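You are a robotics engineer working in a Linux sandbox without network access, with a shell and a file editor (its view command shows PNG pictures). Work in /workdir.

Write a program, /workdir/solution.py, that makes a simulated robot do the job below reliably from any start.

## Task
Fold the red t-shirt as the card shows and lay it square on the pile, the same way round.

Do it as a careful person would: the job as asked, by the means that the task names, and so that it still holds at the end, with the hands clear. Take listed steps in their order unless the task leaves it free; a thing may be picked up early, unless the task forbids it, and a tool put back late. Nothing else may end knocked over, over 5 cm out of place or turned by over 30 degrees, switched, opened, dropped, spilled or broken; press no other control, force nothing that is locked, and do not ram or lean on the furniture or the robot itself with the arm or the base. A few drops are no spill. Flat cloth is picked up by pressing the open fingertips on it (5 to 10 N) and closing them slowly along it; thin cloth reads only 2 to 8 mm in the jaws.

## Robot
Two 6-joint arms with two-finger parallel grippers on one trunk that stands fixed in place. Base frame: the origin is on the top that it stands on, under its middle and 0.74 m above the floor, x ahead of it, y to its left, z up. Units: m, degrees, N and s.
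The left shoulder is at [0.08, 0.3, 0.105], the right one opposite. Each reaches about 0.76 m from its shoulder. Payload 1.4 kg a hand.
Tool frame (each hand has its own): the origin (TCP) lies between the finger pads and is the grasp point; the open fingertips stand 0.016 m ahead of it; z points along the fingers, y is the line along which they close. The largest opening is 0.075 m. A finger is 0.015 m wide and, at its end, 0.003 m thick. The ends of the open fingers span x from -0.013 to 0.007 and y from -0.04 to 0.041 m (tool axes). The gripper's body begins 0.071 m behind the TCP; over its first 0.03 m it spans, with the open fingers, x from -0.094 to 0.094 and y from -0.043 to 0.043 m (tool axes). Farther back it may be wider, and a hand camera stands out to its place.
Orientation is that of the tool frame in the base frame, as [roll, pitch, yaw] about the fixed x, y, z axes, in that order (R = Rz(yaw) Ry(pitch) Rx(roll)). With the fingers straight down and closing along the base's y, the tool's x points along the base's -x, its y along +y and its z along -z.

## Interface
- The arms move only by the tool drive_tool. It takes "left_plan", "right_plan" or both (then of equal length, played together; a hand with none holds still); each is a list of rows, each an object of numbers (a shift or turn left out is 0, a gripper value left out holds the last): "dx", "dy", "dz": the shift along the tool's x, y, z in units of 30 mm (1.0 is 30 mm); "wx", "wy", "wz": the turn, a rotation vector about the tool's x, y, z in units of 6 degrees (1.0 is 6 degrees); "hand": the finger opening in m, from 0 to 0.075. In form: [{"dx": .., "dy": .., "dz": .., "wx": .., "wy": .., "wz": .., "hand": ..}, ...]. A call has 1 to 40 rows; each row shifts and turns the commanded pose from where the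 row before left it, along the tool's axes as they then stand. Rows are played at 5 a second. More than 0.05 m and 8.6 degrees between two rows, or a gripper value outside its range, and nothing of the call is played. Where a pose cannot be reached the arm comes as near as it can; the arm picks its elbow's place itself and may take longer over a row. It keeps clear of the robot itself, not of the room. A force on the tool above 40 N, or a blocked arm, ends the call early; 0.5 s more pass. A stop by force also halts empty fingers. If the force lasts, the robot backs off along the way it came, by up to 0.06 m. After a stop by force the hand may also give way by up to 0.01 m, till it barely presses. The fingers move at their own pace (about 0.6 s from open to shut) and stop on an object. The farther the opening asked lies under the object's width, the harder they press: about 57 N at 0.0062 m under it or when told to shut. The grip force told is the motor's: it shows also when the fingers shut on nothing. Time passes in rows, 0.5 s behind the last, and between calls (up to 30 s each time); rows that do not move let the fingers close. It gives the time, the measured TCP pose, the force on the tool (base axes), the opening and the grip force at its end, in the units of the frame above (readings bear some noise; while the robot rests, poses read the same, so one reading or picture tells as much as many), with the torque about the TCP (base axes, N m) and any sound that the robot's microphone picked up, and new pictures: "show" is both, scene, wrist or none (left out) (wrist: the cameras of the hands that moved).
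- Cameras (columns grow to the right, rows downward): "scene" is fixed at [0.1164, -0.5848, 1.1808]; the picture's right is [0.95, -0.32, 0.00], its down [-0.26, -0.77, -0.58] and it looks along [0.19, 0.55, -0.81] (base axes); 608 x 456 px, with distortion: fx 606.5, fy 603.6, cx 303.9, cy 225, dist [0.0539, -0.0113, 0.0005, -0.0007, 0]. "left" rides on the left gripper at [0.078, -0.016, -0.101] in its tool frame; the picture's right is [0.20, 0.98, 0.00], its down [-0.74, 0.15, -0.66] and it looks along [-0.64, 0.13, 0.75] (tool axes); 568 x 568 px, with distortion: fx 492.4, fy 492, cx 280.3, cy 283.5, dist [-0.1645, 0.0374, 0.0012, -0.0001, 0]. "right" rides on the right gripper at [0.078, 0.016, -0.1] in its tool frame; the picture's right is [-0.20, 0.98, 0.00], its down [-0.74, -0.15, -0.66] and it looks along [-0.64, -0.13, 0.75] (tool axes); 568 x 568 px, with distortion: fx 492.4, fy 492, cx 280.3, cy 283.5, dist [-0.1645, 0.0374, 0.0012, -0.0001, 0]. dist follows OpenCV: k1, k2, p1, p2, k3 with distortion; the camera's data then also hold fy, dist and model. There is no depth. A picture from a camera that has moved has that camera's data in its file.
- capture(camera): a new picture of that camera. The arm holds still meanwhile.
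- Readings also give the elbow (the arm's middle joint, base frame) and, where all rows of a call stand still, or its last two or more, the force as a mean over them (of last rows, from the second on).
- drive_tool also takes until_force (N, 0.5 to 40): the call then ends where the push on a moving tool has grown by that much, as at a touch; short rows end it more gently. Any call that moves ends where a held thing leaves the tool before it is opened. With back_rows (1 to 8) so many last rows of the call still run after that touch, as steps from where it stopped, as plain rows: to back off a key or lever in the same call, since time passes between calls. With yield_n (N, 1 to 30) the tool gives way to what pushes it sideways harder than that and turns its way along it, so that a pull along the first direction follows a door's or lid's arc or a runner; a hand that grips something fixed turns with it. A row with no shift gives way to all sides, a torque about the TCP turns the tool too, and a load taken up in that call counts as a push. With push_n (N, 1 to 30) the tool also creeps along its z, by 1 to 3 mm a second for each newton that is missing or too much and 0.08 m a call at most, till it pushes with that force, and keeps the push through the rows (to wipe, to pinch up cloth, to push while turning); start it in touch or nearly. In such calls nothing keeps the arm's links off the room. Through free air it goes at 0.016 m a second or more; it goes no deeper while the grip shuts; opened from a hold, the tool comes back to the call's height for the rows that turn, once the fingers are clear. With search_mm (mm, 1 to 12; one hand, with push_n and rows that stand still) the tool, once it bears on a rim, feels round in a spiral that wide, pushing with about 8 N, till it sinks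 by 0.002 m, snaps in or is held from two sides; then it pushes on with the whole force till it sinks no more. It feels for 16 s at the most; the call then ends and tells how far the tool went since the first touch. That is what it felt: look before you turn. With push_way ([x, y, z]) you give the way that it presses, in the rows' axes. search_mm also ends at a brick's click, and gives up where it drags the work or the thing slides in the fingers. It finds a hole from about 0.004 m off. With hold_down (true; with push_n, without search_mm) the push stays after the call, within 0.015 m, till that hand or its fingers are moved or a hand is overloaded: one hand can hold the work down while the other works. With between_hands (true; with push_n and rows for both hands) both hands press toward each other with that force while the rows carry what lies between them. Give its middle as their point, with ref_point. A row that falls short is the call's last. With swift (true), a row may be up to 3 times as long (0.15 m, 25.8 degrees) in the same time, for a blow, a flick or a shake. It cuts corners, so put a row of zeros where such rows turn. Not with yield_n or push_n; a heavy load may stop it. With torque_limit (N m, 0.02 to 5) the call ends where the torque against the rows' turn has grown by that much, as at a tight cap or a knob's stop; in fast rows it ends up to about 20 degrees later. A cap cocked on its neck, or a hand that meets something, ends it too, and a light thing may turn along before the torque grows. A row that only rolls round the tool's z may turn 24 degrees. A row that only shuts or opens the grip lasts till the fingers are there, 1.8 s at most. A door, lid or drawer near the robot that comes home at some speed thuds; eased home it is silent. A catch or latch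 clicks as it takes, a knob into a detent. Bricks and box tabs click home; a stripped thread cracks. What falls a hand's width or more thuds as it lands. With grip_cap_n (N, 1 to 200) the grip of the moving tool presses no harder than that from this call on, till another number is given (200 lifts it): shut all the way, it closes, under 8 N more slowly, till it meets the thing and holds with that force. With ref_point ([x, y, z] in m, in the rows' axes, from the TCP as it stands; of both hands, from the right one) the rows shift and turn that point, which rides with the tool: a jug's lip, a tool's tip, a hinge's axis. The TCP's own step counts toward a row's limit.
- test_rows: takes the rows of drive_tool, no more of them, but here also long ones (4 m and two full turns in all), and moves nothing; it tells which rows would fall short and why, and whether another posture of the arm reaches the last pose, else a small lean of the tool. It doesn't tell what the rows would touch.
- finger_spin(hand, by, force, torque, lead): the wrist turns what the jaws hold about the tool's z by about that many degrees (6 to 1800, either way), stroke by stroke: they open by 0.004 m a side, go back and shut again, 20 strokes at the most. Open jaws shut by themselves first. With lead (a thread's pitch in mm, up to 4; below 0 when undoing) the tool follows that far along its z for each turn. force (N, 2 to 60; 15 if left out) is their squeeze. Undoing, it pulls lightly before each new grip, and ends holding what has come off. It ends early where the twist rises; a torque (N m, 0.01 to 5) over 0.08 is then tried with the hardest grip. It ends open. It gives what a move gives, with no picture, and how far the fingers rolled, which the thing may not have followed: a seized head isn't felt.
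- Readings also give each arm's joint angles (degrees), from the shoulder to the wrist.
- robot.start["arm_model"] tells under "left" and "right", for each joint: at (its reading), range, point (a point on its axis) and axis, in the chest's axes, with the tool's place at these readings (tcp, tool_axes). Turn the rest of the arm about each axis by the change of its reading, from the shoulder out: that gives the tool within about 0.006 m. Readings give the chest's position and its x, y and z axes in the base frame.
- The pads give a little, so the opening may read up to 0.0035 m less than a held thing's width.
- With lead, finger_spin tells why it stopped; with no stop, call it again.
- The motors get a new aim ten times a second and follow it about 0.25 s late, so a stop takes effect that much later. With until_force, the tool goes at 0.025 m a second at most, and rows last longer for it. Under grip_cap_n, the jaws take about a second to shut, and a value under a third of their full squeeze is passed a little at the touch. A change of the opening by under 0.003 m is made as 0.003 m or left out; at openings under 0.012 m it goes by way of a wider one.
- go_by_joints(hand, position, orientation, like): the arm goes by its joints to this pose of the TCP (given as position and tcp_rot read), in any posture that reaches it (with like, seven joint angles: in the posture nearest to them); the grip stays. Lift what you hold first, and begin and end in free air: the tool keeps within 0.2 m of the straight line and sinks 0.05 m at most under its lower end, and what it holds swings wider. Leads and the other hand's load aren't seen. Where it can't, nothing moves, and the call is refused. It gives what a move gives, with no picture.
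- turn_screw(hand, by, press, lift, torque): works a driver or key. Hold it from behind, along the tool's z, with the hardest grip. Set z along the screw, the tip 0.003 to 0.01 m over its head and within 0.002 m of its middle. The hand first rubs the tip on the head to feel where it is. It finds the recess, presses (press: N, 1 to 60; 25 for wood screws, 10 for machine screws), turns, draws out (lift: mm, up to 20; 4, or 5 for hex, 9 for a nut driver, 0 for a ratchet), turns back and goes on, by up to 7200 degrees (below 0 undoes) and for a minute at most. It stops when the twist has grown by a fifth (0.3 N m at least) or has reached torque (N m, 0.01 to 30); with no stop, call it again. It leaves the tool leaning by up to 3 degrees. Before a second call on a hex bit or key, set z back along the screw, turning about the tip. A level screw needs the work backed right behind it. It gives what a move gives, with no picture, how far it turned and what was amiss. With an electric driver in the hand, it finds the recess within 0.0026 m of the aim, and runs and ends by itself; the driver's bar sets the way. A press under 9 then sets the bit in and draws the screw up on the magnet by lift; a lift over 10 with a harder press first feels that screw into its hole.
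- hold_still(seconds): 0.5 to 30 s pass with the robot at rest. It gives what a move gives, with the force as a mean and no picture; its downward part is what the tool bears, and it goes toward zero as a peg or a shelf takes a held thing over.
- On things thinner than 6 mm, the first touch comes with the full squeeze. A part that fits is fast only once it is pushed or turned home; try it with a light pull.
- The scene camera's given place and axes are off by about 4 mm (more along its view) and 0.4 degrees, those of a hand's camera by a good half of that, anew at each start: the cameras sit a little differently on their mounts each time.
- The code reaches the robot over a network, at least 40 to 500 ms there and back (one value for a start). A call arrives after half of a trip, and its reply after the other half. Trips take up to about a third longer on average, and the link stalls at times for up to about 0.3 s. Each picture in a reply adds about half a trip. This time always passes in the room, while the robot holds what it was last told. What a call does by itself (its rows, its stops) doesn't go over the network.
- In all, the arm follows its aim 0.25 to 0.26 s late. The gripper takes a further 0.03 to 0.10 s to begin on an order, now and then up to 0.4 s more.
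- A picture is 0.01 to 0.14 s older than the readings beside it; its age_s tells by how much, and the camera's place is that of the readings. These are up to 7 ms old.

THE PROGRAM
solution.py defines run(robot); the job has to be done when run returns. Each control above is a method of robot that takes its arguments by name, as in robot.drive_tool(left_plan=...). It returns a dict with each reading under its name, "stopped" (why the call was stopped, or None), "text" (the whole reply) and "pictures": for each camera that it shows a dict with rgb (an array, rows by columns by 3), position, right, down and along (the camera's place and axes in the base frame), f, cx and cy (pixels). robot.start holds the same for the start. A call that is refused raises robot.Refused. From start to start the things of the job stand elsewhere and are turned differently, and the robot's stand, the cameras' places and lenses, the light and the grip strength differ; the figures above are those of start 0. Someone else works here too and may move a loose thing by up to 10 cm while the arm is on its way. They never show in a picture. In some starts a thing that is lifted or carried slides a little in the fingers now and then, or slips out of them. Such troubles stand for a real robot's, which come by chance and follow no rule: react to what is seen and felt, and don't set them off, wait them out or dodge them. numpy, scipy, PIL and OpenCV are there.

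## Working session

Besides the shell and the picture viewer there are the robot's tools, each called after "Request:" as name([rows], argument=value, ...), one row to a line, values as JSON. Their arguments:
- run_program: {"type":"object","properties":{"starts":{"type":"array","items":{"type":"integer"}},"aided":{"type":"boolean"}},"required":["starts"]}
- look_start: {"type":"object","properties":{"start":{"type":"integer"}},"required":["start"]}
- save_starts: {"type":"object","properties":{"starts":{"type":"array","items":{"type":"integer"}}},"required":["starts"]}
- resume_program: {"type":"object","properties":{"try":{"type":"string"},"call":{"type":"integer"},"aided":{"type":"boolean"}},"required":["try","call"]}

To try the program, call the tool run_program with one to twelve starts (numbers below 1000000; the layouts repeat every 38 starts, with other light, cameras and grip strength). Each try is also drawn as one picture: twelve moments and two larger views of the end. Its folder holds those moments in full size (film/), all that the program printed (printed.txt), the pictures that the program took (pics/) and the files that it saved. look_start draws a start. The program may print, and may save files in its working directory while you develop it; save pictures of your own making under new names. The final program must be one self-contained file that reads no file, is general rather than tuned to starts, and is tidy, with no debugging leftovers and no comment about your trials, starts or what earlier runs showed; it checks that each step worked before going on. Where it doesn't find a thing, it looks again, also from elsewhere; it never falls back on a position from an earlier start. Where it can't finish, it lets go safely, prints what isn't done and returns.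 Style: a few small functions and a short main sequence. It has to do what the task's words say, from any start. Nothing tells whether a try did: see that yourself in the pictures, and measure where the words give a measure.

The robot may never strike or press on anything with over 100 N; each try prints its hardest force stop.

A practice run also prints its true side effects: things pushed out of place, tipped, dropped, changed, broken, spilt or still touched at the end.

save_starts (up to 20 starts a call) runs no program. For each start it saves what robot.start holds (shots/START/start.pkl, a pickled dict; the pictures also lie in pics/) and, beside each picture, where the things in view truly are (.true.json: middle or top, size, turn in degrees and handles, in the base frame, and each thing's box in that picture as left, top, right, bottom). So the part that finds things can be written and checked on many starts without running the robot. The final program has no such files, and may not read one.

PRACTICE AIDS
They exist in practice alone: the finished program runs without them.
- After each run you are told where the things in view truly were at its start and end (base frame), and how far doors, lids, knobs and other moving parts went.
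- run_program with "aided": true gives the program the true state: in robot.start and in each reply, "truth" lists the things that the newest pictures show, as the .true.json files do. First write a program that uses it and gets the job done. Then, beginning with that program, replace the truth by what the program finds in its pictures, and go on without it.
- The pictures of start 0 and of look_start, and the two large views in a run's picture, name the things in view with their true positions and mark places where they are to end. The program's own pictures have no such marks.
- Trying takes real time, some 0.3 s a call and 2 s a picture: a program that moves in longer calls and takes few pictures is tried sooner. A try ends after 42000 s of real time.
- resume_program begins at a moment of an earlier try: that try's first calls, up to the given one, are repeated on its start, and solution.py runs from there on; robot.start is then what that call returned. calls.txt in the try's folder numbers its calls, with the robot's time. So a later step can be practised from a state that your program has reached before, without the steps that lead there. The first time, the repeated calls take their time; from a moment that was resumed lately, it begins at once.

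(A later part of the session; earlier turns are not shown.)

```bash
cd /workdir/dev; cat lib.py E4.py t5.py t3.py; cat fake.py fk3.py
```

```text
from k3 import *
import os,pickle,sys
DEAD=np.array([0.4,0.9,0.6,0.6,0.55,0.45]); PLAY=np.array([0.14,0.03,0.03,0.05,0.07,0.11]); STIFF=np.array([80,80,80,30,10,10.])
KNOWN={h+'_'+k for h in HANDS for k in ('position','tcp_rot','contact_force','mean force','ft_torque','opening','grasp_force','joint angles','elbow')}|{'time_s','chest position','chest axes'}
def mirror(h,q): g=SIDE[h]; return np.array(q,float)*[g,1,1,1,g,g]
VIEWS=[[22,-15,88,76,-45,-110],[-5,-5,85,72,-45,-110],[-12,-25,95,78,-45,-110],[-19,3,85,66,-27,-80],[0,-15,83,78,-59,-100]]
PARK={h:np.array([0,-35,110,75,0,0.]) for h in HANDS}
def thing(r,n='red t-shirt'): return next((t for t in r['truth'] if t['name']==n),None)
def start_no(): return int(os.getcwd().split('start')[-1].split('_')[0])
def angle(R,S): return np.degrees(Rot.from_matrix(np.swapaxes(R,-1,-2)@S).magnitude())
def bearing(v): return np.degrees(np.arctan2(v[1],v[0]))
def levers(h,q,back=0.):
    p,R,(s,e,f,w,n,t)=chain(h,q);z=R[...,2];c=p-back*z
    return np.stack([dot(np.cross(c-o,-UP),a) for o,a in ((s,UP),(s,t),(e,t),(f,t),(w,-n),(w,z))],-1)
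def sag(h,q):
    p,R,(s,e,f,w,n,t)=chain(h,q);c=w+0.06*R[...,2];d=np.zeros(q.shape)
    L=lambda o,a:dot(np.cross(c-o,-UP),a)
    d[...,1]=1.8*L(s,t)*np.sin(np.radians(q[...,0]))**2;d[...,3]=3.6*L(f,t);d[...,4]=-10.8*L(w,n)
    return d
PRIOR=np.array([.5,.15,.15,3,2,3]+[.25]*3+[.0015]*3+[.008,.008,1e-5])
def posed(h,q,x): p,R=fk(h,q+x[:6]+sag(h,q)); return p+x[12:],R
def rays(c,uv):
    K=np.array([[c['f'],0,c['cx']],[0,c['fy'],c['cy']],[0,0,1]])
    x=cv2.undistortPointsIter(uv.reshape(-1,1,2).astype(np.float64),K,np.array(c['dist']),None,None,(3,20,1e-9)).reshape(-1,2)
    return np.c_[x,np.ones(len(x))]
def largest(mask):
    n,lab,st,_=cv2.connectedComponentsWithStats(mask.astype(np.uint8));return lab==1+st[1:,4].argmax() if n>1 else mask
def unhidden(views):
    b=np.percentile([cv2.blur(v['rgb'],(5,5)).max(2) for v in views],85,axis=0)
    return cv2.dilate(np.maximum.accumulate(largest(b<0.6*np.median(b[:280])),0).astype(np.uint8),np.ones((13,13)))==0
def feats(c):
    g=cv2.createCLAHE(3,(6,6)).apply(cv2.GaussianBlur(c['rgb'][...,0],(0,0),0.8))
    k,d=cv2.SIFT_create(1500,contrastThreshold=0.012).detectAndCompute(g,255*c['free'].astype(np.uint8))
    return rays(c,np.array([a.pt for a in k])),np.sqrt(d/d.sum(1,keepdims=True))
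def matches(V):
    F=[feats(v) for v in V];M=[]
    for i in range(len(V)):
        for j in range(i):
            S=F[i][1]@F[j][1].T;k=S.argmax(1);two=np.partition(S,-2,1)[:,-2:];ok=((1-two[:,1])<0.6*(1-two[:,0]))&(S.argmax(0)[k]==np.arange(len(k)))
            a,b=F[i][0][ok],F[j][0][k[ok]];mv=np.linalg.norm(a-b,axis=1)>0.01;a,b=a[mv],b[mv]
            if len(a)<12: continue
            k=cv2.findEssentialMat(a[:,:2],b[:,:2],np.eye(3),cv2.RANSAC,0.999,0.002)[1].ravel()>0
            if k.sum()>=12 and k.mean()>0.5: M+=[(i,j,a[s],b[s]) for s in np.random.default_rng(0).permutation(np.nonzero(k)[0])[:50]]
    return [np.array(x) for x in zip(*M)]
def place(v,x):
    p,R=posed(v['hand'],v['q'],x); return p+R@(v['mount']+x[9:12]),R@v['axes']@turn(x[6:9],1)
def fit(V):
    I,J,a,b=matches(V)
    def res(y):
        x=dict(zip(HANDS,y.reshape(2,-1)*PRIOR));P,A=map(np.array,zip(*[place(v,x[v['hand']]) for v in V]))
        t=unit(P[J]-P[I]);u=np.einsum('nij,nj->ni',A[I],a);w=np.einsum('nij,nj->ni',A[J],b);na,nb=np.cross(t,u),np.cross(t,w)
        return dot(na,w)/np.sqrt(dot(na,na)+dot(nb,nb)+1e-4)*490
    y=np.zeros(2*len(PRIOR));E=np.eye(len(y))
    for it in range(10):
        r=res(y);w=0.4/np.sqrt(1+(r/max(0.5,8/2**it))**2);D=np.array([(res(y+1e-3*e)-r)*w/1e-3 for e in E])
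        y-=np.linalg.solve(D@D.T+E,D@(r*w)+y)
    print('fit',len(r),np.median(np.abs(r)).round(2))
    return dict(zip(HANDS,y.reshape(2,-1)*PRIOR))
class Arms:
    def __init__(s,robot):
        s.r=robot; s.last=robot.start; s.q={}; s.sent={}; s.way={}; s.goal={}; s.log=[]; s.free={}; s.quiet=False; s.file=open('moves.txt','w'); s.x={h:np.zeros(15) for h in HANDS}; s.push={h:0 for h in HANDS}
        for h in HANDS: s.sync(h)
    def state(s): return {k:pickle.loads(pickle.dumps(getattr(s,k))) for k in ('q','sent','way','goal','x','push')}|{'free':s.free}
    def meas(s,h): return qread(h,s.last)-PLAY*s.way[h]
    def tip(s,h): return posed(h,s.meas(h),s.x[h])[0]
    def aim(s,h): return posed(h,s.q[h],s.x[h])
    def sync(s,h):
        s.q[h]=qread(h,s.last); s.sent[h]=fk(h,s.q[h]); s.way[h]=np.zeros(6); s.goal[h]=s.aim(h); s.push[h]=0
    def solve(s,h,p,R):
        q,m=reach(h,p-s.x[h][12:],R,s.x[h][:6]); return q-s.x[h][:6]-sag(h,q),m
    def view(s,h):
        c=s.last['pictures'][h]; p,R=fk(h,qread(h,s.last))
        return s.placed({**c,'hand':h,'free':s.free.get(h),'q':s.meas(h),'mount':R.T@(c['position']-p),'axes':R.T@np.array([c['right'],c['down'],c['along']]).T})
    def placed(s,v):
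        p,A=place(v,s.x[v['hand']]); return {**v,'position':p,'right':A[:,0],'down':A[:,1],'along':A[:,2]}
    def note(s,tag,used,t,N=''):
        r=dict(s.last); r['pictures']={h:s.view(h) if h in HANDS else c for h,c in r['pictures'].items()}; s.log.append((tag,r,s.state()))
        notes=[l for l in s.last['text'].split('\n') if l.split(':')[0].strip() not in KNOWN and 'joints allow' not in l and 'so far' not in l and 'stops so far' not in l and l]
        if 1:
            print('%d %-7s t=%.1f real=%.0f %s'%(len(s.log),tag,s.last['time_s'],time.time()-t,N),*['%s%s e%s F%s o%s'%(h[0],np.round(s.aim(h)[0]*1000).astype(int).tolist(),np.round((s.tip(h)-s.aim(h)[0])*1000).astype(int).tolist(),np.round(s.last[h+'_contact_force']).astype(int).tolist(),s.last[h+'_opening']) for h in sorted(used)],*[n[:200] for n in notes],flush=True,file=sys.stdout if notes else s.file)
    def save(s): pickle.dump(s.log,open('log.pkl','wb'))
    def path(s,h,goal):
        q0=s.q[h]
        if not isinstance(goal,tuple):
            s.goal[h]=posed(h,goal,s.x[h]); return lambda f:q0+(goal-q0)*f
        p0,R0=s.aim(h); p=np.array([a if b is None else b for a,b in zip(p0,goal[0])]); R=s.goal[h][1] if goal[1] is None else goal[1]
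        s.goal[h]=(p,R); q,m=s.solve(h,p,R)
        if m<1: print('UNREACHABLE',h,p.round(3),m)
        w=Rot.from_matrix(posed(h,q,s.x[h])[1]@R0.T).as_rotvec(degrees=True)
        return lambda f:s.solve(h,p0+(p-p0)*f,turn(w,f)@R0)[0]
    def go(s,*steps,tag='',show='none',**kw):
        rows={h:[] for h in HANDS}; used=set(); swift=False
        for st in steps:
            path={h:s.path(h,st[h]) for h in HANDS if h in st}; size=0
            used|={h for h in HANDS if h in st or h[0]+'o' in st}
            for h in path:
                p,R=fk(h,np.array([path[h](f) for f in np.linspace(0,1,7)]))
                size=max(size,30*np.linalg.norm(np.diff(p,axis=0),axis=1).max()/st.get('v',0.25),30*angle(R[:-1],R[1:]).max()/st.get('w',80))
            n=st.get('n') or max(1,int(np.ceil(size-1e-6)))
            for i in range(n):
                for h in HANDS:
                    if h in path:
                        q=path[h]((i+1)/n); s.way[h]=np.clip(s.way[h]+(q-s.q[h])/0.7,-1,1); s.q[h]=q; s.push[h]+=(st.get('press',0)-s.push[h])/(n-i)
                    aim=s.q[h]+DEAD*s.way[h]+np.degrees(s.push[h]*levers(h,s.q[h])/STIFF)
                    (p,R),(p2,S)=s.sent[h],fk(h,aim); s.sent[h]=(p2,S)
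                    d=R.T@(p2-S@TIP-p+R@TIP); w=Rot.from_matrix(R.T@S).as_rotvec(degrees=True)
                    swift|=bool(np.linalg.norm(d)>0.0495 or np.linalg.norm(w)>8.5)
                    row=dict(zip(('dx','dy','dz','wx','wy','wz'),map(float,np.r_[d/0.03,w/6])))
                    if h[0]+'o' in st and i==0: row['hand']=float(st[h[0]+'o'])
                    rows[h].append(row)
        N=len(rows['left']); t=time.time()
        if swift: kw['swift']=True
        for k in range(0,N,40):
            s.last=s.r.drive_tool(**{h+'_plan':rows[h][k:k+40] for h in used},show=show if k+40>=N else 'none',**kw)
            short=s.last['stopped'] or 'out of reach' in s.last['text']
            if short: break
        s.note(tag,used,t,'rows=%d%s'%(N,'S'*swift))
        if short:
            for h in used: s.sync(h)
        return s.last
def calibrate(A,c):
    V=[];A.quiet=True
    for h in HANDS:
        g=SIDE[h];Q=[mirror(h,q) for q in VIEWS]
        for da,z,d,tl in ((-70,.2,.07,0),(-35,.15,.08,-10),(0,.2,.10,0),(35,.15,.08,-10),(70,.2,.07,0),(30,.2,.15,20),(-30,.2,.15,20)):
            p=c*[1,1,0]-d*heading(np.radians(az(h,c)+g*da))+UP*z
            p[0]=max(p[0],0.19); p[1]=g*np.clip(g*p[1],-0.15,0.27)
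            Q.append(reach(h,p,tool(az(h,p)+np.clip(bearing(c-p)-az(h,p),-80,80),tl))[0])
        for q in Q: A.go({h:q},tag='cal',show='wrist');V.append(A.view(h))
        A.go({h:PARK[h]},tag='park');A.free[h]=unhidden(V[-len(Q):])
    V=[{**v,'free':A.free[v['hand']]} for v in V];A.x=fit(V);A.quiet=False
    return [A.placed(v) for v in V]
HAND=np.array([(0,y,-.016,.015) for y in(-.025,.025)]+[(-.007,y,-.056,.025) for y in(-.025,.025)]+[(x,y,-.101,.02) for x in(-.075,-.027,.023,.081) for y in(-.025,.025)]+[(.085,0,-.121,.03),(-.041,0,-.141,.035),(-.041,0,-.181,.035)])
RADII=np.array([.02,.02,.027,.027]+[.02]*4+[.016]*4+[.025,.033,.037,.04,.035,.05,.042,.04,.04,.042,.056,.04,.04,.042,.055,.045])
def balls(h,q):
    p,R,(s,e,f,w,n,t)=chain(h,q)
    arm=[w-0.065*n,w-0.05*n+(f-w)*2/3]+[f+(e-f)*a for a in(0,.2,.4,.6,.8,1)]+[s+(e-s)*a for a in(.75,.5,.25,0)]+[BASE[h]-0.06*UP+0*s]
    return np.concatenate([p[...,None,:]+HAND[:,:3]@np.swapaxes(R,-1,-2),np.stack(arm,-2)],-2)
def gap(a,b):
    a,b=a[...,:26,:],b[...,:26,:];d=dot(a,a)[...,None]+dot(b,b)[...,None,:]-2*a@np.swapaxes(b,-1,-2)
    return (np.sqrt(np.abs(d))-RADII[:26,None]-RADII[:26]).min((-1,-2))
def selfgap(b):
    x,y,z=b[...,0],np.abs(b[...,1]),b[...,2];hand=(...,slice(15))
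    pole=(np.minimum(np.hypot(x,y)-0.016,np.sqrt(x*x+y*y+(z-0.02)**2)-0.066)-RADII).min(-1)
    plate=(np.sqrt((x-0.06)**2+(y-np.clip(y,0.23,0.37))**2+z*z)-0.056-RADII)[hand].min(-1)
    own=(np.linalg.norm(b[...,:15,None,:]-b[...,None,-5:,:],axis=-1)-RADII[:15,None]-RADII[-5:]).min((-1,-2))
    return np.minimum(np.minimum(pole,plate),own)
def grips(h,p,want,slack=45):
    d,t=np.meshgrid(np.arange(-slack,slack+1,7.5),np.arange(-42,43,6.));d=np.r_[d.ravel(),d.ravel()];t=np.r_[t.ravel(),t.ravel()]
    yaw=want+d+180*(np.arange(len(d))>=len(d)/2);R=tool(yaw,t);q,m=ik(h,p,R);q2,m2=ik(h,p+0.04*UP,R)
    cost=(d/25)**2+(t/25)**2+(q[:,5]/100)**2;B=balls(h,q)
    k=np.argsort(cost);k=k[((m>9)&(m2>5)&(selfgap(B)>0.005))[k]]
    return R[k],B[k],cost[k]
def grip_pair(P,want,slack=45):
    (Ra,Ba,ca),(Rb,Bb,cb)=[[x[:60] for x in grips(h,P[h],want[h],slack)] for h in HANDS]
    c=ca[:,None]+cb+np.maximum(0.02-gap(Ba[:,None],Bb[None]),0)*400
    i,j=np.unravel_index(c.argmin(),c.shape);return dict(left=Ra[i],right=Rb[j])
def resume(robot,run):
    A=Arms(robot);L=pickle.load(open(f'/workdir/runs/{run}/log.pkl','rb'))
    e=min(L,key=lambda l:abs(l[1]['time_s']-robot.start['time_s']));print('resumed at',e[0],e[1]['time_s'],robot.start['time_s'])
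    for k,v in e[2].items(): setattr(A,k,v)
    return A
import sys; sys.path.insert(0,'/workdir/dev')
from job import *
def main(A):
    n=start_no(); T=troom.LY[n%38]; room=troom.true_room(n); room['strips']=strip_places(room)
    k=[18,16,11,34,26,3,7,13,21,17,8,15].index(n);OPT.update(shoulder=k%2,cuff=(.018,.04)[k//2%2],lean=(.45,.9)[k%3==0]);print(OPT,k)
    t=T['red t-shirt'];c=np.array(t['centre'])
    A.go({**PARK},tag='park'); calibrate(A,c); A.quiet=False;C=truth(A)
    for i in range(3):
        S=turn(UP,bearing(C[2]-C[3])-bearing(V(0.046,0.178)))
        P0=np.array([C[2]+S@[-0.008,0.006,0],C[3]+S@[0.012,-0.014,0]])*[1,1,0];out=np.array([S@[.7,.7,0],S@[.1,-1,0]])
        if i: out=unit(C[2]-C[3])*[[1],[-1]]*[1,1,0];P0=C[2:4]*[1,1,0]-0.015*out
        open_by_tips(A,room,P0,out);seen=survey(A);C=truth(A)
        mid=(C[2]+C[3])/2;up=np.cross(C[1]-C[0],mid-C[0])[2]>0
        hem,c=find(seen,HEM,np.r_[(C[0]+C[1])[:2]/2,bearing(C[1]-C[0])+(90 if up else -90)]);print('   face up',up,hem.round(3),'%.1f'%(c*1e3))
        if norm(C[0]-C[1])>0.27 and c<0.006: break
    g,pleat=lay_by_hem(A,room,seen,hem);seen=survey(A);truth(A)
    g,s=fold_first(A,room,seen,g,pleat);seen=survey(A);truth(A)
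    if up: g,s=fold_again(A,room,seen,g,s);seen=survey(A);truth(A)
    g=fold_second(A,room,seen,g,s);seen=survey(A,0.006);truth(A)
    g=fold_hem(A,room,seen,g);seen=survey(A,0.01);truth(A)
    b=T['folded blue t-shirt'];transfer(A,room,seen,g,np.r_[b['centre'][:2],b['yaw']+90],tip=(5,20)[k//4%2],slide=(0,0.016)[k%3==1])
def run(robot):
    A=Arms(robot)
    try: main(A)
    except Failed as e: print('FAILED',e)
    A.save()
from ld import *
ims=[];lab=[];mode=sys.argv[1]
for n in (18,16,34,26,3,7,13,21,17,8,15):
    S=pickle.load(open(f'/workdir/tmp/st{n}.pkl','rb'));front=n in(11,26,34);crop=(0.58,0.04,0.36,-0.36) if front else (0.58,0.04,0.46,-0.26)
    for k,st in enumerate(S):
        V=[oldview(v) for v in st['views']];T=st['truth']*[1,1,0];i=k-(n==34)
        if mode=='hem' and (k<3 if n==13 else i<=0):
            s=Shape(V,is_red,.004,.1);g,c=s.fit(end_of(.11,BODY));P,O,_=s.tips();print(n,k,round(c,2),(local(g,T[:2].mean(0))[:2]*1e3).round());polys=[put(g,end_of(.11,BODY))]+[[p,p+.03*o] for p,o in zip(P,O)]
        elif mode=='flat' and i==1 and n!=13:
            s=Shape(V,is_red,.004,.1);m=T[:2].mean(0);hem,col,c,c2,L=flat_frames(s,np.r_[m[:2]+.02,bearing(T[4]-m)+5]);polys=[put(hem,end_of(.17,BODY)),put(col,NECK)]
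            print(n,k,'miss %.2f %.2f len %.3f holes %d'%(c,c2,L,s.holes.sum()),'axis',(local(hem,T[4])[1]*1e3).round(),'neck',(local(col,T[4])[:2]*1e3).round(),wrap(col[2]-hem[2]).round())
        elif mode=='half' and n not in(13,34) and 2<=k<len(S)-2:
            s=Shape(V,is_red,.004,.1);side=-1 if front else 1;g,col,c,c2=half_frames(s,side);polys=[put(g,sided(HALF_FOLDED,side)),put(col,sided(NECK[:-2],side))]
            pv=S[k-1]['truth']*[1,1,0];p=min(st['pinch'],key=lambda p:norm(p-pv[4]));h=max(st['pinch'],key=lambda p:norm(p-pv[4]));ax=np.r_[pv[4,:2],bearing(p-h)]
            print(n,k,'miss %.2f %.2f'%(c,c2),'pinched at',(local(ax,p)[:2]*1e3).round(),'neck from fold',(local(g,T[4])[:2]*[1,-side]*1e3+[0,90]).round(),'neck fit',(local(col,T[4])[:2]*1e3).round(),wrap(col[2]-g[2]).round(),'hem pinch from side',round(min(norm(level(pv[:2]-h)))*1e3),'hem width',(90-side*1e3*s.extreme(g,(0,-side),x=(-.42,-.38))[1]).round())
        else: continue
        ims.append(paint(photo(V),polys,T,crop=crop,scale=1.0));lab.append('%d %d'%(n,k))
mont(ims,5,'/workdir/tmp/t.png',lab)
from ld import *
def lines(W,z):
    t=w=0
    for v in W:
        m=from_above(v,np.dstack([np.abs(tints(v,2)[2]-tints(v,7)[2]),np.ones(v['unhidden'].shape)])*v['unhidden'][...,None],z);t=t+m[...,0];w=w+m[...,1]
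    return t/(w+1e-6)
for n in (50,57,39,66,69,42,47,58,49,64,72,16,11,34,26,3,7,13,8):
    if n>38: D=load(f'022_start{n}');V=tours(D,'calibrate')
    else: V=[oldview(v) for v in pickle.load(open(f'/workdir/tmp/cal{n}.pkl','rb'))]
    s=Shape(V,is_red,.008,.1);P,O,sh=s.tips();t=troom.LY[n%38]['red t-shirt'];K=np.array(t['own_corners'][2:]+[t['neck']])
    tail=-at(depth_in(s.depth>.035),P)-.035;d=norm(level(P[:,None]-K));o=''
    for k,name in enumerate('LRN'):
        o+=' '+name+' '+','.join('%d/%d'%(a*1e3,b*100) for a,b in zip(tail[d[:,k]<.045],sh[d[:,k]<.045]))
    o+=' other '+','.join('%d/%d'%(a*1e3,b*100) for a,b in zip(tail[d.min(1)>.045],sh[d.min(1)>.045]))
    print(n,o,end='')
    if n>38 and n!=72:
        b=troom.LY[n%38]['folded blue t-shirt'];pile=np.r_[b['centre'][:2],b['yaw']+90];W=[unpack(D,v) for l in D['log'] if l['names'][:2]==['tour','run'] for v in l['pics'].values()]
        g,c=Shape(W,is_blue,.035).fit(PILE_OUTLINE);M=lines(W,.042);Z=grid(np.arange(.04,.08,.002),np.arange(-.045,.045,.002))
        print('  | pile',(local(pile,g)[:2]*1e3).round(),wrap(g[2]-pile[2]).round(1),round(c,2),(at(M,put(g,Z)).mean()/at(M,put(g,-Z)).mean()).round(1),end='')
    print()
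# kinematic stand-in: python3 fake.py start
import sys,os,importlib.util; sys.path.insert(0,'/workdir/dev')
from lib import *
import lib
lib.fit=lambda V:{h:np.zeros(15) for h in HANDS}
class Refused(Exception): pass
class Fake:
    Refused=Refused
    def __init__(s,n):
        s.start=pickle.load(open(f'/workdir/shots/{n%38}/start.pkl','rb')); s.t=0
        s.p={h:(np.array(s.start[h+'_position']),Rot.from_euler('xyz',s.start[h+'_tcp_rot'],degrees=True).as_matrix()) for h in HANDS}; s.o={h:0.075 for h in HANDS}
        s.T=list(pickle.load(open('/workdir/tmp/layouts.pkl','rb'))[n%38].values()); s.start['truth']=s.T
    def reply(s,txt='',pics=()):
        r=dict(time_s=s.t,stopped=None,text=txt,pictures={k:s.start['pictures'][k] for k in pics},truth=s.T)
        for h in HANDS:
            p,R=s.p[h];q,m=ik(h,p+R@TIP,R);g=SIDE[h];j=q*[-g,1,1,1,g,-g]+[0,0,0,0,90,0]
            r.update({h+'_joint angles':np.insert(j,2,0).tolist(),h+'_position':p.tolist(),h+'_contact_force':[0,0,0],h+'_opening':s.o[h]})
        return r
    def drive_tool(s,left_plan=None,right_plan=None,swift=False,show='none',**k):
        P={h:p for h,p in zip(HANDS,(left_plan,right_plan)) if p}; txt=set()
        for i in range(len(list(P.values())[0])):
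            for h in P:
                w=P[h][i];p,R=s.p[h];d=np.array([w.get(a,0) for a in('dx','dy','dz')])*.03;a=np.array([w.get(a,0) for a in('wx','wy','wz')])*6.
                if np.linalg.norm(d)>0.05*(1+2*swift) or np.linalg.norm(a)>8.6*(1+2*swift): raise Refused(f'row {i} {h} {d} {a}')
                s.p[h]=(p+R@d,R@turn(a,1));s.o[h]=w.get('hand',s.o[h])
            B=[]
            for h in HANDS:
                q,m=ik(h,s.p[h][0]+s.p[h][1]@TIP,s.p[h][1]);B.append(balls(h,q))
                if m<-0.5: txt.add(h+' LIMIT')
                if selfgap(B[-1])<0: txt.add(h+' SELF')
            if gap(*B)<0: txt.add('ARMS')
            s.t+=0.2
        s.t+=0.7
        return s.reply('\n'.join(txt),{'none':[],'scene':['scene'],'wrist':list(P),'both':list(P)+['scene']}[show])
if __name__=='__main__':
  for n in map(int,sys.argv[1:]):
    d=f'/tmp/fake/000_start{n}';os.makedirs(d,exist_ok=True);os.chdir(d)
    sp=importlib.util.spec_from_file_location('sol','/workdir/solution.py');m=importlib.util.module_from_spec(sp);sp.loader.exec_module(m)
    F=Fake(n);m.run(F);print('start',n,'time',F.t)
# dry run with ideal silhouettes
import sys; sys.path.insert(0,'/workdir/dev')
from fake import *
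import job,troom
from see import *
S={}
def synth(poly):
    m=np.zeros(GRID.shape[:2],np.uint8);cv2.fillPoly(m,[(np.stack([Y0-poly[:,1],X0-poly[:,0]],-1)/FINE).round().astype(np.int32)],1);m=m>0
    return dict(mask=m,holes=m&False,depth=depth_in(m),views=[])
def hook(name,f):
    g=getattr(job,name)
    def w(*a,**k): r=g(*a,**k);f(r,a);return r
    setattr(job,name,w)
def s1(r,a):
    g=open_place(a[1],.44,.28)[1];C=put(g,[(0,.16),(0,-.16),(-.28,-.22),(-.28,.22),(-.2,0)]);S['poly']=C[:4];S['C']=C[[1,0,3,2,4]] if S['flip'] else C
def s2(r,a): T=TEE.copy();T[T[:,0]<-.4,0]+=r[1];S['poly']=put(r[0],T)
def s3(r,a): T=TEE.copy();T[:,1]=r[1]*np.minimum(r[1]*T[:,1],STRIP);S['poly']=put(r[0],T)
def s4(r,a): T=TEE.copy();T[:,1]=np.clip(T[:,1],-STRIP,STRIP);S['poly']=put(r,T)
def s5(r,a): S['poly']=put(r,box(.22,.18))
for n,f in zip(('open_by_tips','lay_by_hem','turn_over','fold_second','fold_hem'),(s1,s2,s3,s4,s5)): hook(n,f)
sv=job.survey;job.tighten=lambda A,P,R,w,s=0:norm(P[0]-P[1]);job.silhouette=lambda V,z=0:synth(S['poly'])
tr=job.truth;job.truth=lambda A:S['C'] if 'C' in S else tr(A)
note=Arms.note
def quiet(s,*a,**k): s.quiet=True;note(s,*a,**k)
Arms.note=quiet;Arms.save=lambda s:0
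for a in sys.argv[1:]:
    n=int(a.rstrip('f'));S.clear();S['flip']=a[-1]=='f';d=f'/tmp/fake/000_start{n}';os.makedirs(d,exist_ok=True);os.chdir(d)
    sp=importlib.util.spec_from_file_location('sol','/workdir/solution.py');m=importlib.util.module_from_spec(sp);sp.loader.exec_module(m)
    F=Fake(n);print('START',a);m.run(F);print('time',F.t)
```

```bash
cd /workdir/dev; ls -t *.py | head -30; ls ../runs | sed 's/_start.*//' | uniq -c; for f in $(ls -t E*.py | head -3); do echo "== $f"; cat $f; done; cat troom.py; cat util.py
```

```text
t6.py
t5.py
t3.py
t2.py
t4.py
ld.py
t1.py
x_percept.py
harness.py
d3.py
d2.py
d1.py
rp.py
job.py
dry.py
plan.py
sq.py
lib.py
fk3.py
E4.py
see.py
tp.py
sv.py
k3.py
pr2.py
pr.py
E3.py
ev.py
hf.py
troom.py
      1 002
      1 004
      4 005
      2 006
      1 007
      8 008
      6 009
      1 010
      1 011
      6 012
     12 013
     12 014
      1 015
      1 016
      1 017
      1 018
      1 019
      1 020
      1 021
     12 022
== E4.py
import sys; sys.path.insert(0,'/workdir/dev')
from job import *
def main(A):
    n=start_no(); T=troom.LY[n%38]; room=troom.true_room(n); room['strips']=strip_places(room)
    k=[18,16,11,34,26,3,7,13,21,17,8,15].index(n);OPT.update(shoulder=k%2,cuff=(.018,.04)[k//2%2],lean=(.45,.9)[k%3==0]);print(OPT,k)
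    t=T['red t-shirt'];c=np.array(t['centre'])
    A.go({**PARK},tag='park'); calibrate(A,c); A.quiet=False;C=truth(A)
    for i in range(3):
        S=turn(UP,bearing(C[2]-C[3])-bearing(V(0.046,0.178)))
        P0=np.array([C[2]+S@[-0.008,0.006,0],C[3]+S@[0.012,-0.014,0]])*[1,1,0];out=np.array([S@[.7,.7,0],S@[.1,-1,0]])
        if i: out=unit(C[2]-C[3])*[[1],[-1]]*[1,1,0];P0=C[2:4]*[1,1,0]-0.015*out
        open_by_tips(A,room,P0,out);seen=survey(A);C=truth(A)
        mid=(C[2]+C[3])/2;up=np.cross(C[1]-C[0],mid-C[0])[2]>0
        hem,c=find(seen,HEM,np.r_[(C[0]+C[1])[:2]/2,bearing(C[1]-C[0])+(90 if up else -90)]);print('   face up',up,hem.round(3),'%.1f'%(c*1e3))
        if norm(C[0]-C[1])>0.27 and c<0.006: break
    g,pleat=lay_by_hem(A,room,seen,hem);seen=survey(A);truth(A)
    g,s=fold_first(A,room,seen,g,pleat);seen=survey(A);truth(A)
    if up: g,s=fold_again(A,room,seen,g,s);seen=survey(A);truth(A)
    g=fold_second(A,room,seen,g,s);seen=survey(A,0.006);truth(A)
    g=fold_hem(A,room,seen,g);seen=survey(A,0.01);truth(A)
    b=T['folded blue t-shirt'];transfer(A,room,seen,g,np.r_[b['centre'][:2],b['yaw']+90],tip=(5,20)[k//4%2],slide=(0,0.016)[k%3==1])
def run(robot):
    A=Arms(robot)
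    try: main(A)
    except Failed as e: print('FAILED',e)
    A.save()
== E3.py
import sys; sys.path.insert(0,'/workdir/dev')
from job import *
def run(robot):
    A=Arms(robot); n=start_no(); T=troom.LY[n%38]; room=troom.true_room(n); room['strips']=strip_places(room)
    k=[18,16,11,34,26,3,7,13,21,17,8,15].index(n);e1,e2,e3=k%2,k//2%2,k//4%2
    t=T['red t-shirt'];c=np.array(t['centre']); C=np.array(t['own_corners']+[t['neck']])
    A.go({**PARK},tag='park'); calibrate(A,c); A.quiet=False
    C=truth(A);S=turn(UP,bearing(C[2]-C[3])-bearing(V(0.046,0.178)))
    P0=np.array([C[2]+S@[-0.008,0.006,0],C[3]+S@[0.012,-0.014,0]])*[1,1,0];out=np.array([S@[.7,.7,0],S@[.1,-1,0]]);k=1 if P0[0,1]>P0[1,1] else -1
    open_by_tips(A,room,P0[::k],out[::k]);seen=survey(A);C=truth(A)
    mid=(C[2]+C[3])/2;up=np.cross(C[1]-C[0],mid-C[0])[2]>0
    print('   face up',up,e1,e2,e3)
    g,pleat=lay_by_hem(A,room,C[:2]*[1,1,0],mid,e1);seen=survey(A);truth(A)
    g,s=fold_first(A,room,seen,g,pleat);seen=survey(A);truth(A)
    if up: g,s=fold_again(A,room,seen,g,s);seen=survey(A);truth(A)
    g=fold_second(A,room,seen,g,s,e2);seen=survey(A);truth(A)
    g=fold_hem(A,room,seen,g,e3);seen=survey(A);truth(A)
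    b=T['folded blue t-shirt'];transfer(A,room,seen,g,np.r_[b['centre'][:2],b['yaw']+90])
from plan import *
LY=pickle.load(open('/workdir/tmp/layouts.pkl','rb'));ED=pickle.load(open('/workdir/tmp/edges.pkl','rb'))
def px(p): return np.stack([(Y0-p[...,1])/RES,(X0-p[...,0])/RES],-1)
def true_room(n):
    n%=38;t=LY[n];M=np.zeros(SHAPE,np.uint8);X,Y=np.meshgrid(X0-RES*np.arange(SHAPE[0]),Y0-RES*np.arange(SHAPE[1]),indexing='ij');H=np.zeros(SHAPE,np.float32)
    M[((X-Y)/2**.5>ED[n][1]) if n in ED else (X<-0.05)|(X>0.66)]=1
    def f(pose,a,b,v,z):
        r=[px(put(pose,[(s*a/2,u*b/2) for s,u in((1,1),(1,-1),(-1,-1),(-1,1))])).round().astype(np.int32)];cv2.fillPoly(M,r,v);cv2.fillPoly(H,r,z)
    for k,v,z in(('folded blue t-shirt',2,.045),('folded yellow t-shirt',2,.045),('folding card',3,.1),('wash basket',3,.09)):
        if k in t: o=t[k];f(o['centre'][:2]+[o['yaw']],*o['size'][:2],v,z)
    M[np.hypot(X,Y)<0.05]=3
    for s in(1,-1): f((.06,.3*s,0),.07,.2,4,.01);M[np.hypot(X-.06,Y-.3*s)<0.05]=3
    d=lambda m:cv2.distanceTransform(m.astype(np.uint8),cv2.DIST_L2,5)*RES
    return dict(clear=d(M==0)-d(M>0),height=H,cls=M)
def draw(room,polys,scale=1.45):
    im=np.array([[220,220,220],[120,90,40],[60,120,220],[30,30,30],[110,110,110]],np.uint8)[room['cls']]
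    for P,col in polys: cv2.polylines(im,[px(P).round().astype(np.int32)],True,col)
    return cv2.resize(im[20:200,50:260],None,fx=scale,fy=scale)
if __name__=='__main__':
    from util import mont
    ims=[];lab=[]
    for n in [28,6,31,10,25,0,5,16,29,4,33,9,12,18,11]:
        room=true_room(n);polys=[];t=time.time();print(n,end=' ');room['strips']=strip_places(room)
        print(*['%d:%.0f'%(g[2],c) for c,g in room['strips'].values()],end=' ')
        (s,o),(c,g)=min(room['strips'].items(),key=lambda x:x[1][0]);polys.append((put(g,half_outline(s)),(255,0,0)))
        for order,col in((1,(0,160,0)),(-1,(200,0,200))):
            c,g,pl,path=flat_place(room,order);T=TEE.copy();T[T[:,0]<-.4,0]+=pl;polys.append((put(g,T),col));print('| flat %.0f %d %.2f'%(c,g[2],pl),end=' ')
        c,g,path=open_place(room,.44,.28);polys.append((put(g,[(0,.16),(0,-.16),(-.28,-.22),(-.28,.22)]),(0,0,255)));print('| open %.0f %d'%(c,g[2]))
        ims.append(draw(room,polys));lab.append(n)
    print(time.time()-t);mont(ims,5,'/workdir/tmp/t.png',lab)
import numpy as np, cv2, pickle, json
from PIL import Image
def project(cam,P):
    P=np.asarray(P,float)-np.asarray(cam['position'])
    x=P@np.asarray(cam['right']);y=P@np.asarray(cam['down']);z=P@np.asarray(cam['along'])
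    zz=np.maximum(z,1e-3);x=x/zz;y=y/zz
    k1,k2,p1,p2,k3=cam['dist'];r2=x*x+y*y
    g=1+k1*r2+k2*r2*r2+k3*r2**3
    u=cam['cx']+cam['f']*(x*g+2*p1*x*y+p2*(r2+2*x*x));v=cam['cy']+cam['fy']*(y*g+p1*(r2+2*y*y)+2*p2*x*y)
    bad=(z<1e-3)|(r2>1.2)
    return np.stack([np.where(bad,-1e4,u),np.where(bad,-1e4,v)],-1)
def top(cam,xr=(-0.3,0.9),yr=(-0.8,0.9),res=0.003,z=0,grid=0.1):
    xs=np.arange(xr[1],xr[0],-res);ys=np.arange(yr[1],yr[0],-res)
    X,Y=np.meshgrid(xs,ys,indexing='ij')
    uv=project(cam,np.stack([X,Y,np.full_like(X,z)],-1)).astype(np.float32)
    im=cv2.remap(cam['rgb'],uv[...,0],uv[...,1],cv2.INTER_LINEAR)
    if grid:
      for x in np.arange(-1,1,grid):
        for y in np.arange(-1,1,grid):
            cv2.circle(im,(int(round((yr[1]-y)/res)),int(round((xr[1]-x)/res))),3 if abs(x)+abs(y)<1e-6 else 1,(0,255,255),-1)
    return im
def loadpic(p):
    c=json.load(open(p.replace('.png','.json')));c['rgb']=np.array(Image.open(p).convert('RGB'));return c
def mont(ims,n,path,labels=None):
    h=max(i.shape[0] for i in ims);w=max(i.shape[1] for i in ims)
    M=np.zeros((h*((len(ims)+n-1)//n),w*n,3),np.uint8)
    for k,i in enumerate(ims):
        if i.ndim==2:i=np.dstack([i]*3)
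        i=np.ascontiguousarray(i).copy()
        if labels is not None: cv2.putText(i,str(labels[k]),(4,16),0,0.55,(255,255,0),2)
        M[h*(k//n):h*(k//n)+i.shape[0],w*(k%n):w*(k%n)+i.shape[1]]=i
    Image.fromarray(M).save(path)
```

View /workdir/start0/pics/000_scene.png

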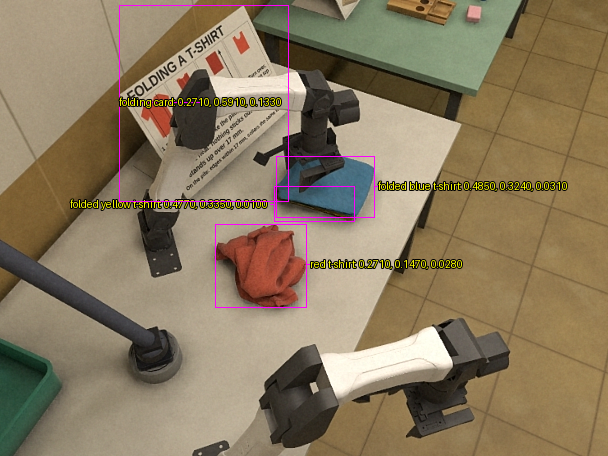

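```bash
cd /workdir/runs; ls 021*; ls 014_start18 | head; cat 021*/printed.txt | cut -c1-200 | head -50; ls 021*/*.py 2>/dev/null && cat 021*/*.py | head -40; cat 021*/moves.txt | cut -c1-160 | head -70
```

```text
calls.txt
film
film.png
log.pkl
moves.txt
pics
printed.txt
solution.py
calls.txt
film
film.png
log.pkl
moves.txt
pics
printed.txt
solution.py
resumed at park 312.9 312.9
   plan 0.0 
   truth [241, 199, 19] [212, 109, 37] [320, 164, 5] [284, 84, 20] [202, 145, 3] 0.27 0.045
   packet [3.01000e-01 1.03000e-01 1.52263e+02] 3.6 [ 0.106 -0.031] [-0.109  0.004] [0.079 0.096] [-0.097 -0.092]
   plan 1.9 
   truth [438, 173, 3] [434, 43, 2] [420, 117, 6] [384, 86, 15] [487, 80, 2] 0.29 0.042
   packet [ 0.374  0.098 -2.271] 4.3 [ 0.119 -0.065] [-0.114 -0.004] [0.046 0.096] [ 0.042 -0.095]
   plan 0.0 
   truth [285, 196, 2] [379, 287, 2] [335, 222, 3] [380, 217, 12] [310, 298, 2] 0.29 0.04
   packet [  0.385   0.207 136.18 ] 4.2 [0.121 0.03 ] [-0.12 -0.  ] [0.044 0.094] [ 0.039 -0.097]
   plan 1.6 
   truth [431, 357, 43] [542, 462, 43] [485, 387, 53] [531, 388, 52] [464, 462, 44] 0.28 0.092
   packet [  0.535   0.377 134.087] 5.0 [0.112 0.036] [-0.11   0.032] [0.036 0.095] [-0.06 -0.1 ]
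021_start18/solution.py
import sys; sys.path.insert(0,'/workdir/dev')
from dry import *
def run(robot):
    A=resume(robot,'014_start18');room,pile=setup(18)
    g=np.array([0.282,0.181,67.8]);t=np.array([.31,.1,160])
    steer(A,room,'left',g,t,(0,0),90);seen=look(A,room,'left',t,0.012);g=packet(seen,t);t=np.array([.39,.1,0])
    flip_end(A,room,seen,g,t);seen=look(A,room,'left',t,0.012);g=packet(seen,t);t=shifted(pile,0,.22)
    steer(A,room,'left',g,t,(0,0),90);seen=look(A,room,'left',t,0.012);g=packet(seen,t)
    climb(A,room,'left',seen,g,pile);packet(look(A,room,'left',pile,0.054),pile)
1 hover   t=314.4 real=1 rows=4S l[282, 181, 80] e[-2, 1, -1] F[-2, 1, 0] o0.0749
2 down    t=316.1 real=9 rows=5 l[282, 181, 0] e[-1, 1, 6] F[1, 1, 14] o0.0748
3 steer   t=319.2 real=34 rows=12 l[310, 100, 0] e[-5, 2, 6] F[-2, 2, 8] o0.0747
4 up      t=320.6 real=12 rows=3 l[310, 100, 100] e[-3, -2, 2] F[1, 0, -2] o0.0749
5 park    t=322.6 real=4 rows=6S l[247, 302, 201] e[0, 2, 2] F[1, 0, 2] o0.0749 r[252, -296, 206] e[-1, -1, 3] F[1, -1, 2] o0.075
6 view    t=325.0 real=2 rows=8S l[272, 179, 254] e[2, 3, -1] F[0, -2, 0] o0.0749
7 view    t=326.5 real=1 rows=4S l[218, 117, 250] e[1, 1, -3] F[-1, 1, -4] o0.0749
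8 view    t=327.8 real=1 rows=3S l[277, 119, 267] e[1, 2, -2] F[0, 0, -3] o0.0749
9 park    t=329.9 real=1 rows=7S l[247, 302, 201] e[-2, 1, 1] F[1, -2, 1] o0.0749
10 hover   t=332.8 real=2 rows=9S l[416, 119, 81] e[1, 3, -1] F[-3, 1, -1] o0.0499 r[351, -1, 81] e[-1, -3, -4] F[-4, -5, -1] o0.05
11 down    t=334.6 real=9 rows=5 l[416, 119, 1] e[1, 3, 6] F[-2, 1, 14] o0.0499 r[351, -1, 1] e[2, -1, 3] F[0, -1, 14] o0.05
12 close   t=336.6 real=24 rows=3 l[416, 119, 21] e[-1, 2, 0] F[1, -1, -1] o0.0066 r[351, -1, 21] e[-2, 1, -1] F[2, 2, -1] o0.0058
13 lift    t=341.4 real=64 rows=20 l[530, 168, 230] e[1, -1, -4] F[-6, 1, -5] o0.0064 r[530, 32, 230] e[-1, -2, -5] F[-7, -3, -5] o0.0057
14 touch   t=343.7 real=25 rows=7 l[430, 168, 155] e[-1, 0, 1] F[5, 0, 3] o0.0064 r[430, 32, 155] e[1, -2, -2] F[0, -1, -1] o0.0057
15 lay     t=346.7 real=36 rows=11 l[300, 168, 14] e[4, 0, 7] F[2, -1, 0] o0.0064 r[300, 32, 14] e[0, 1, 0] F[0, -1, 1] o0.0056
16 let go  t=353.6 real=50 rows=6 l[273, 168, 105] e[0, 1, -2] F[-3, -1, -3] o0.0254 r[273, 32, 105] e[2, 1, 5] F[-1, -4, -1] o0.0246
17 park    t=356.3 real=2 rows=10S l[247, 302, 201] e[-1, 0, 3] F[1, -1, -1] o0.075 r[252, -296, 206] e[1, -1, 0] F[0, 2, 0] o0.075
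18 view    t=358.5 real=2 rows=7S l[357, 120, 267] e[1, 2, -2] F[-4, 0, -4] o0.075
19 view    t=359.7 real=1 rows=2S l[388, 190, 254] e[0, 3, -3] F[1, 0, 2] o0.075
20 view    t=361.4 real=2 rows=5S l[269, 115, 236] e[-1, 1, 3] F[0, 0, 0] o0.075
21 park    t=362.9 real=1 rows=4S l[247, 302, 201] e[0, -1, 1] F[2, -1, 3] o0.075
22 hover   t=365.2 real=1 rows=8S l[374, 98, 80] e[1, 2, -1] F[-4, 2, -1] o0.075
23 down    t=366.9 real=10 rows=5 l[374, 98, 0] e[0, 0, 5] F[1, -2, 8] o0.0749
24 steer   t=371.6 real=54 rows=20S l[396, 209, 0] e[0, -3, 5] F[2, -3, 7] o0.0749
25 up      t=373.0 real=10 rows=3 l[396, 209, 100] e[0, 0, 1] F[-1, -1, -2] o0.075
26 park    t=374.7 real=1 rows=5S l[247, 302, 201] e[0, 1, 2] F[2, -1, 3] o0.075 r[252, -296, 206] e[1, -1, 0] F[1, 1, 0] o0.075
27 view    t=377.2 real=2 rows=9S l[327, 261, 254] e[3, 4, -3] F[-1, -2, -3] o0.075
28 view    t=378.4 real=1 rows=2S l[332, 192, 261] e[2, 0, -3] F[-2, 1, -3] o0.075
29 view    t=380.1 real=2 rows=5S l[313, 334, 221] e[2, 1, 2] F[1, 1, 2] o0.075
30 park    t=383.0 real=2 rows=11S l[247, 302, 201] e[-1, 0, 2] F[0, 1, -1] o0.075
31 hover   t=385.0 real=2 rows=6S l[436, 261, 81] e[0, 1, 0] F[-5, 1, -2] o0.06
32 down    t=386.8 real=9 rows=5 l[436, 261, 1] e[-1, -3, 8] F[1, 1, 14] o0.0599
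33 close   t=389.1 real=34 rows=3 l[436, 261, 21] e[-7, -5, -1] F[1, -1, -1] o0.0062
34 lift    t=392.0 real=35 rows=11 l[501, 330, 120] e[-1, 0, -3] F[0, 0, 0] o0.006
35 climb   t=394.0 real=30 rows=6 l[553, 390, 120] e[-4, 0, -5] F[-6, -1, -2] o0.006
36 lay     t=396.0 real=32 rows=6 l[583, 424, 64] e[-2, -1, 2] F[1, -1, 2] o0.0059
37 let go  t=398.2 real=46 rows=5S l[583, 424, 164] e[0, 2, -2] F[-3, 0, -2] o0.0249
38 park    t=400.5 real=4 rows=8S l[247, 302, 201] e[0, 0, 4] F[0, 0, 2] o0.075 r[252, -296, 206] e[1, -1, 0] F[1, 1, 1] o0.075
39 view    t=403.0 real=2 rows=9S l[457, 390, 297] e[0, 2, -3] F[-3, -4, -4] o0.075
40 view    t=404.1 real=1 rows=2S l[480, 301, 293] e[1, 1, -1] F[-2, 0, 0] o0.075
41 view    t=405.8 real=2 rows=5S l[411, 456, 259] e[0, 3, 4] F[3, 2, 1] o0.075
42 park    t=408.5 real=2 rows=10S l[247, 302, 201] e[0, 1, 2] F[1, 1, 2] o0.075
```

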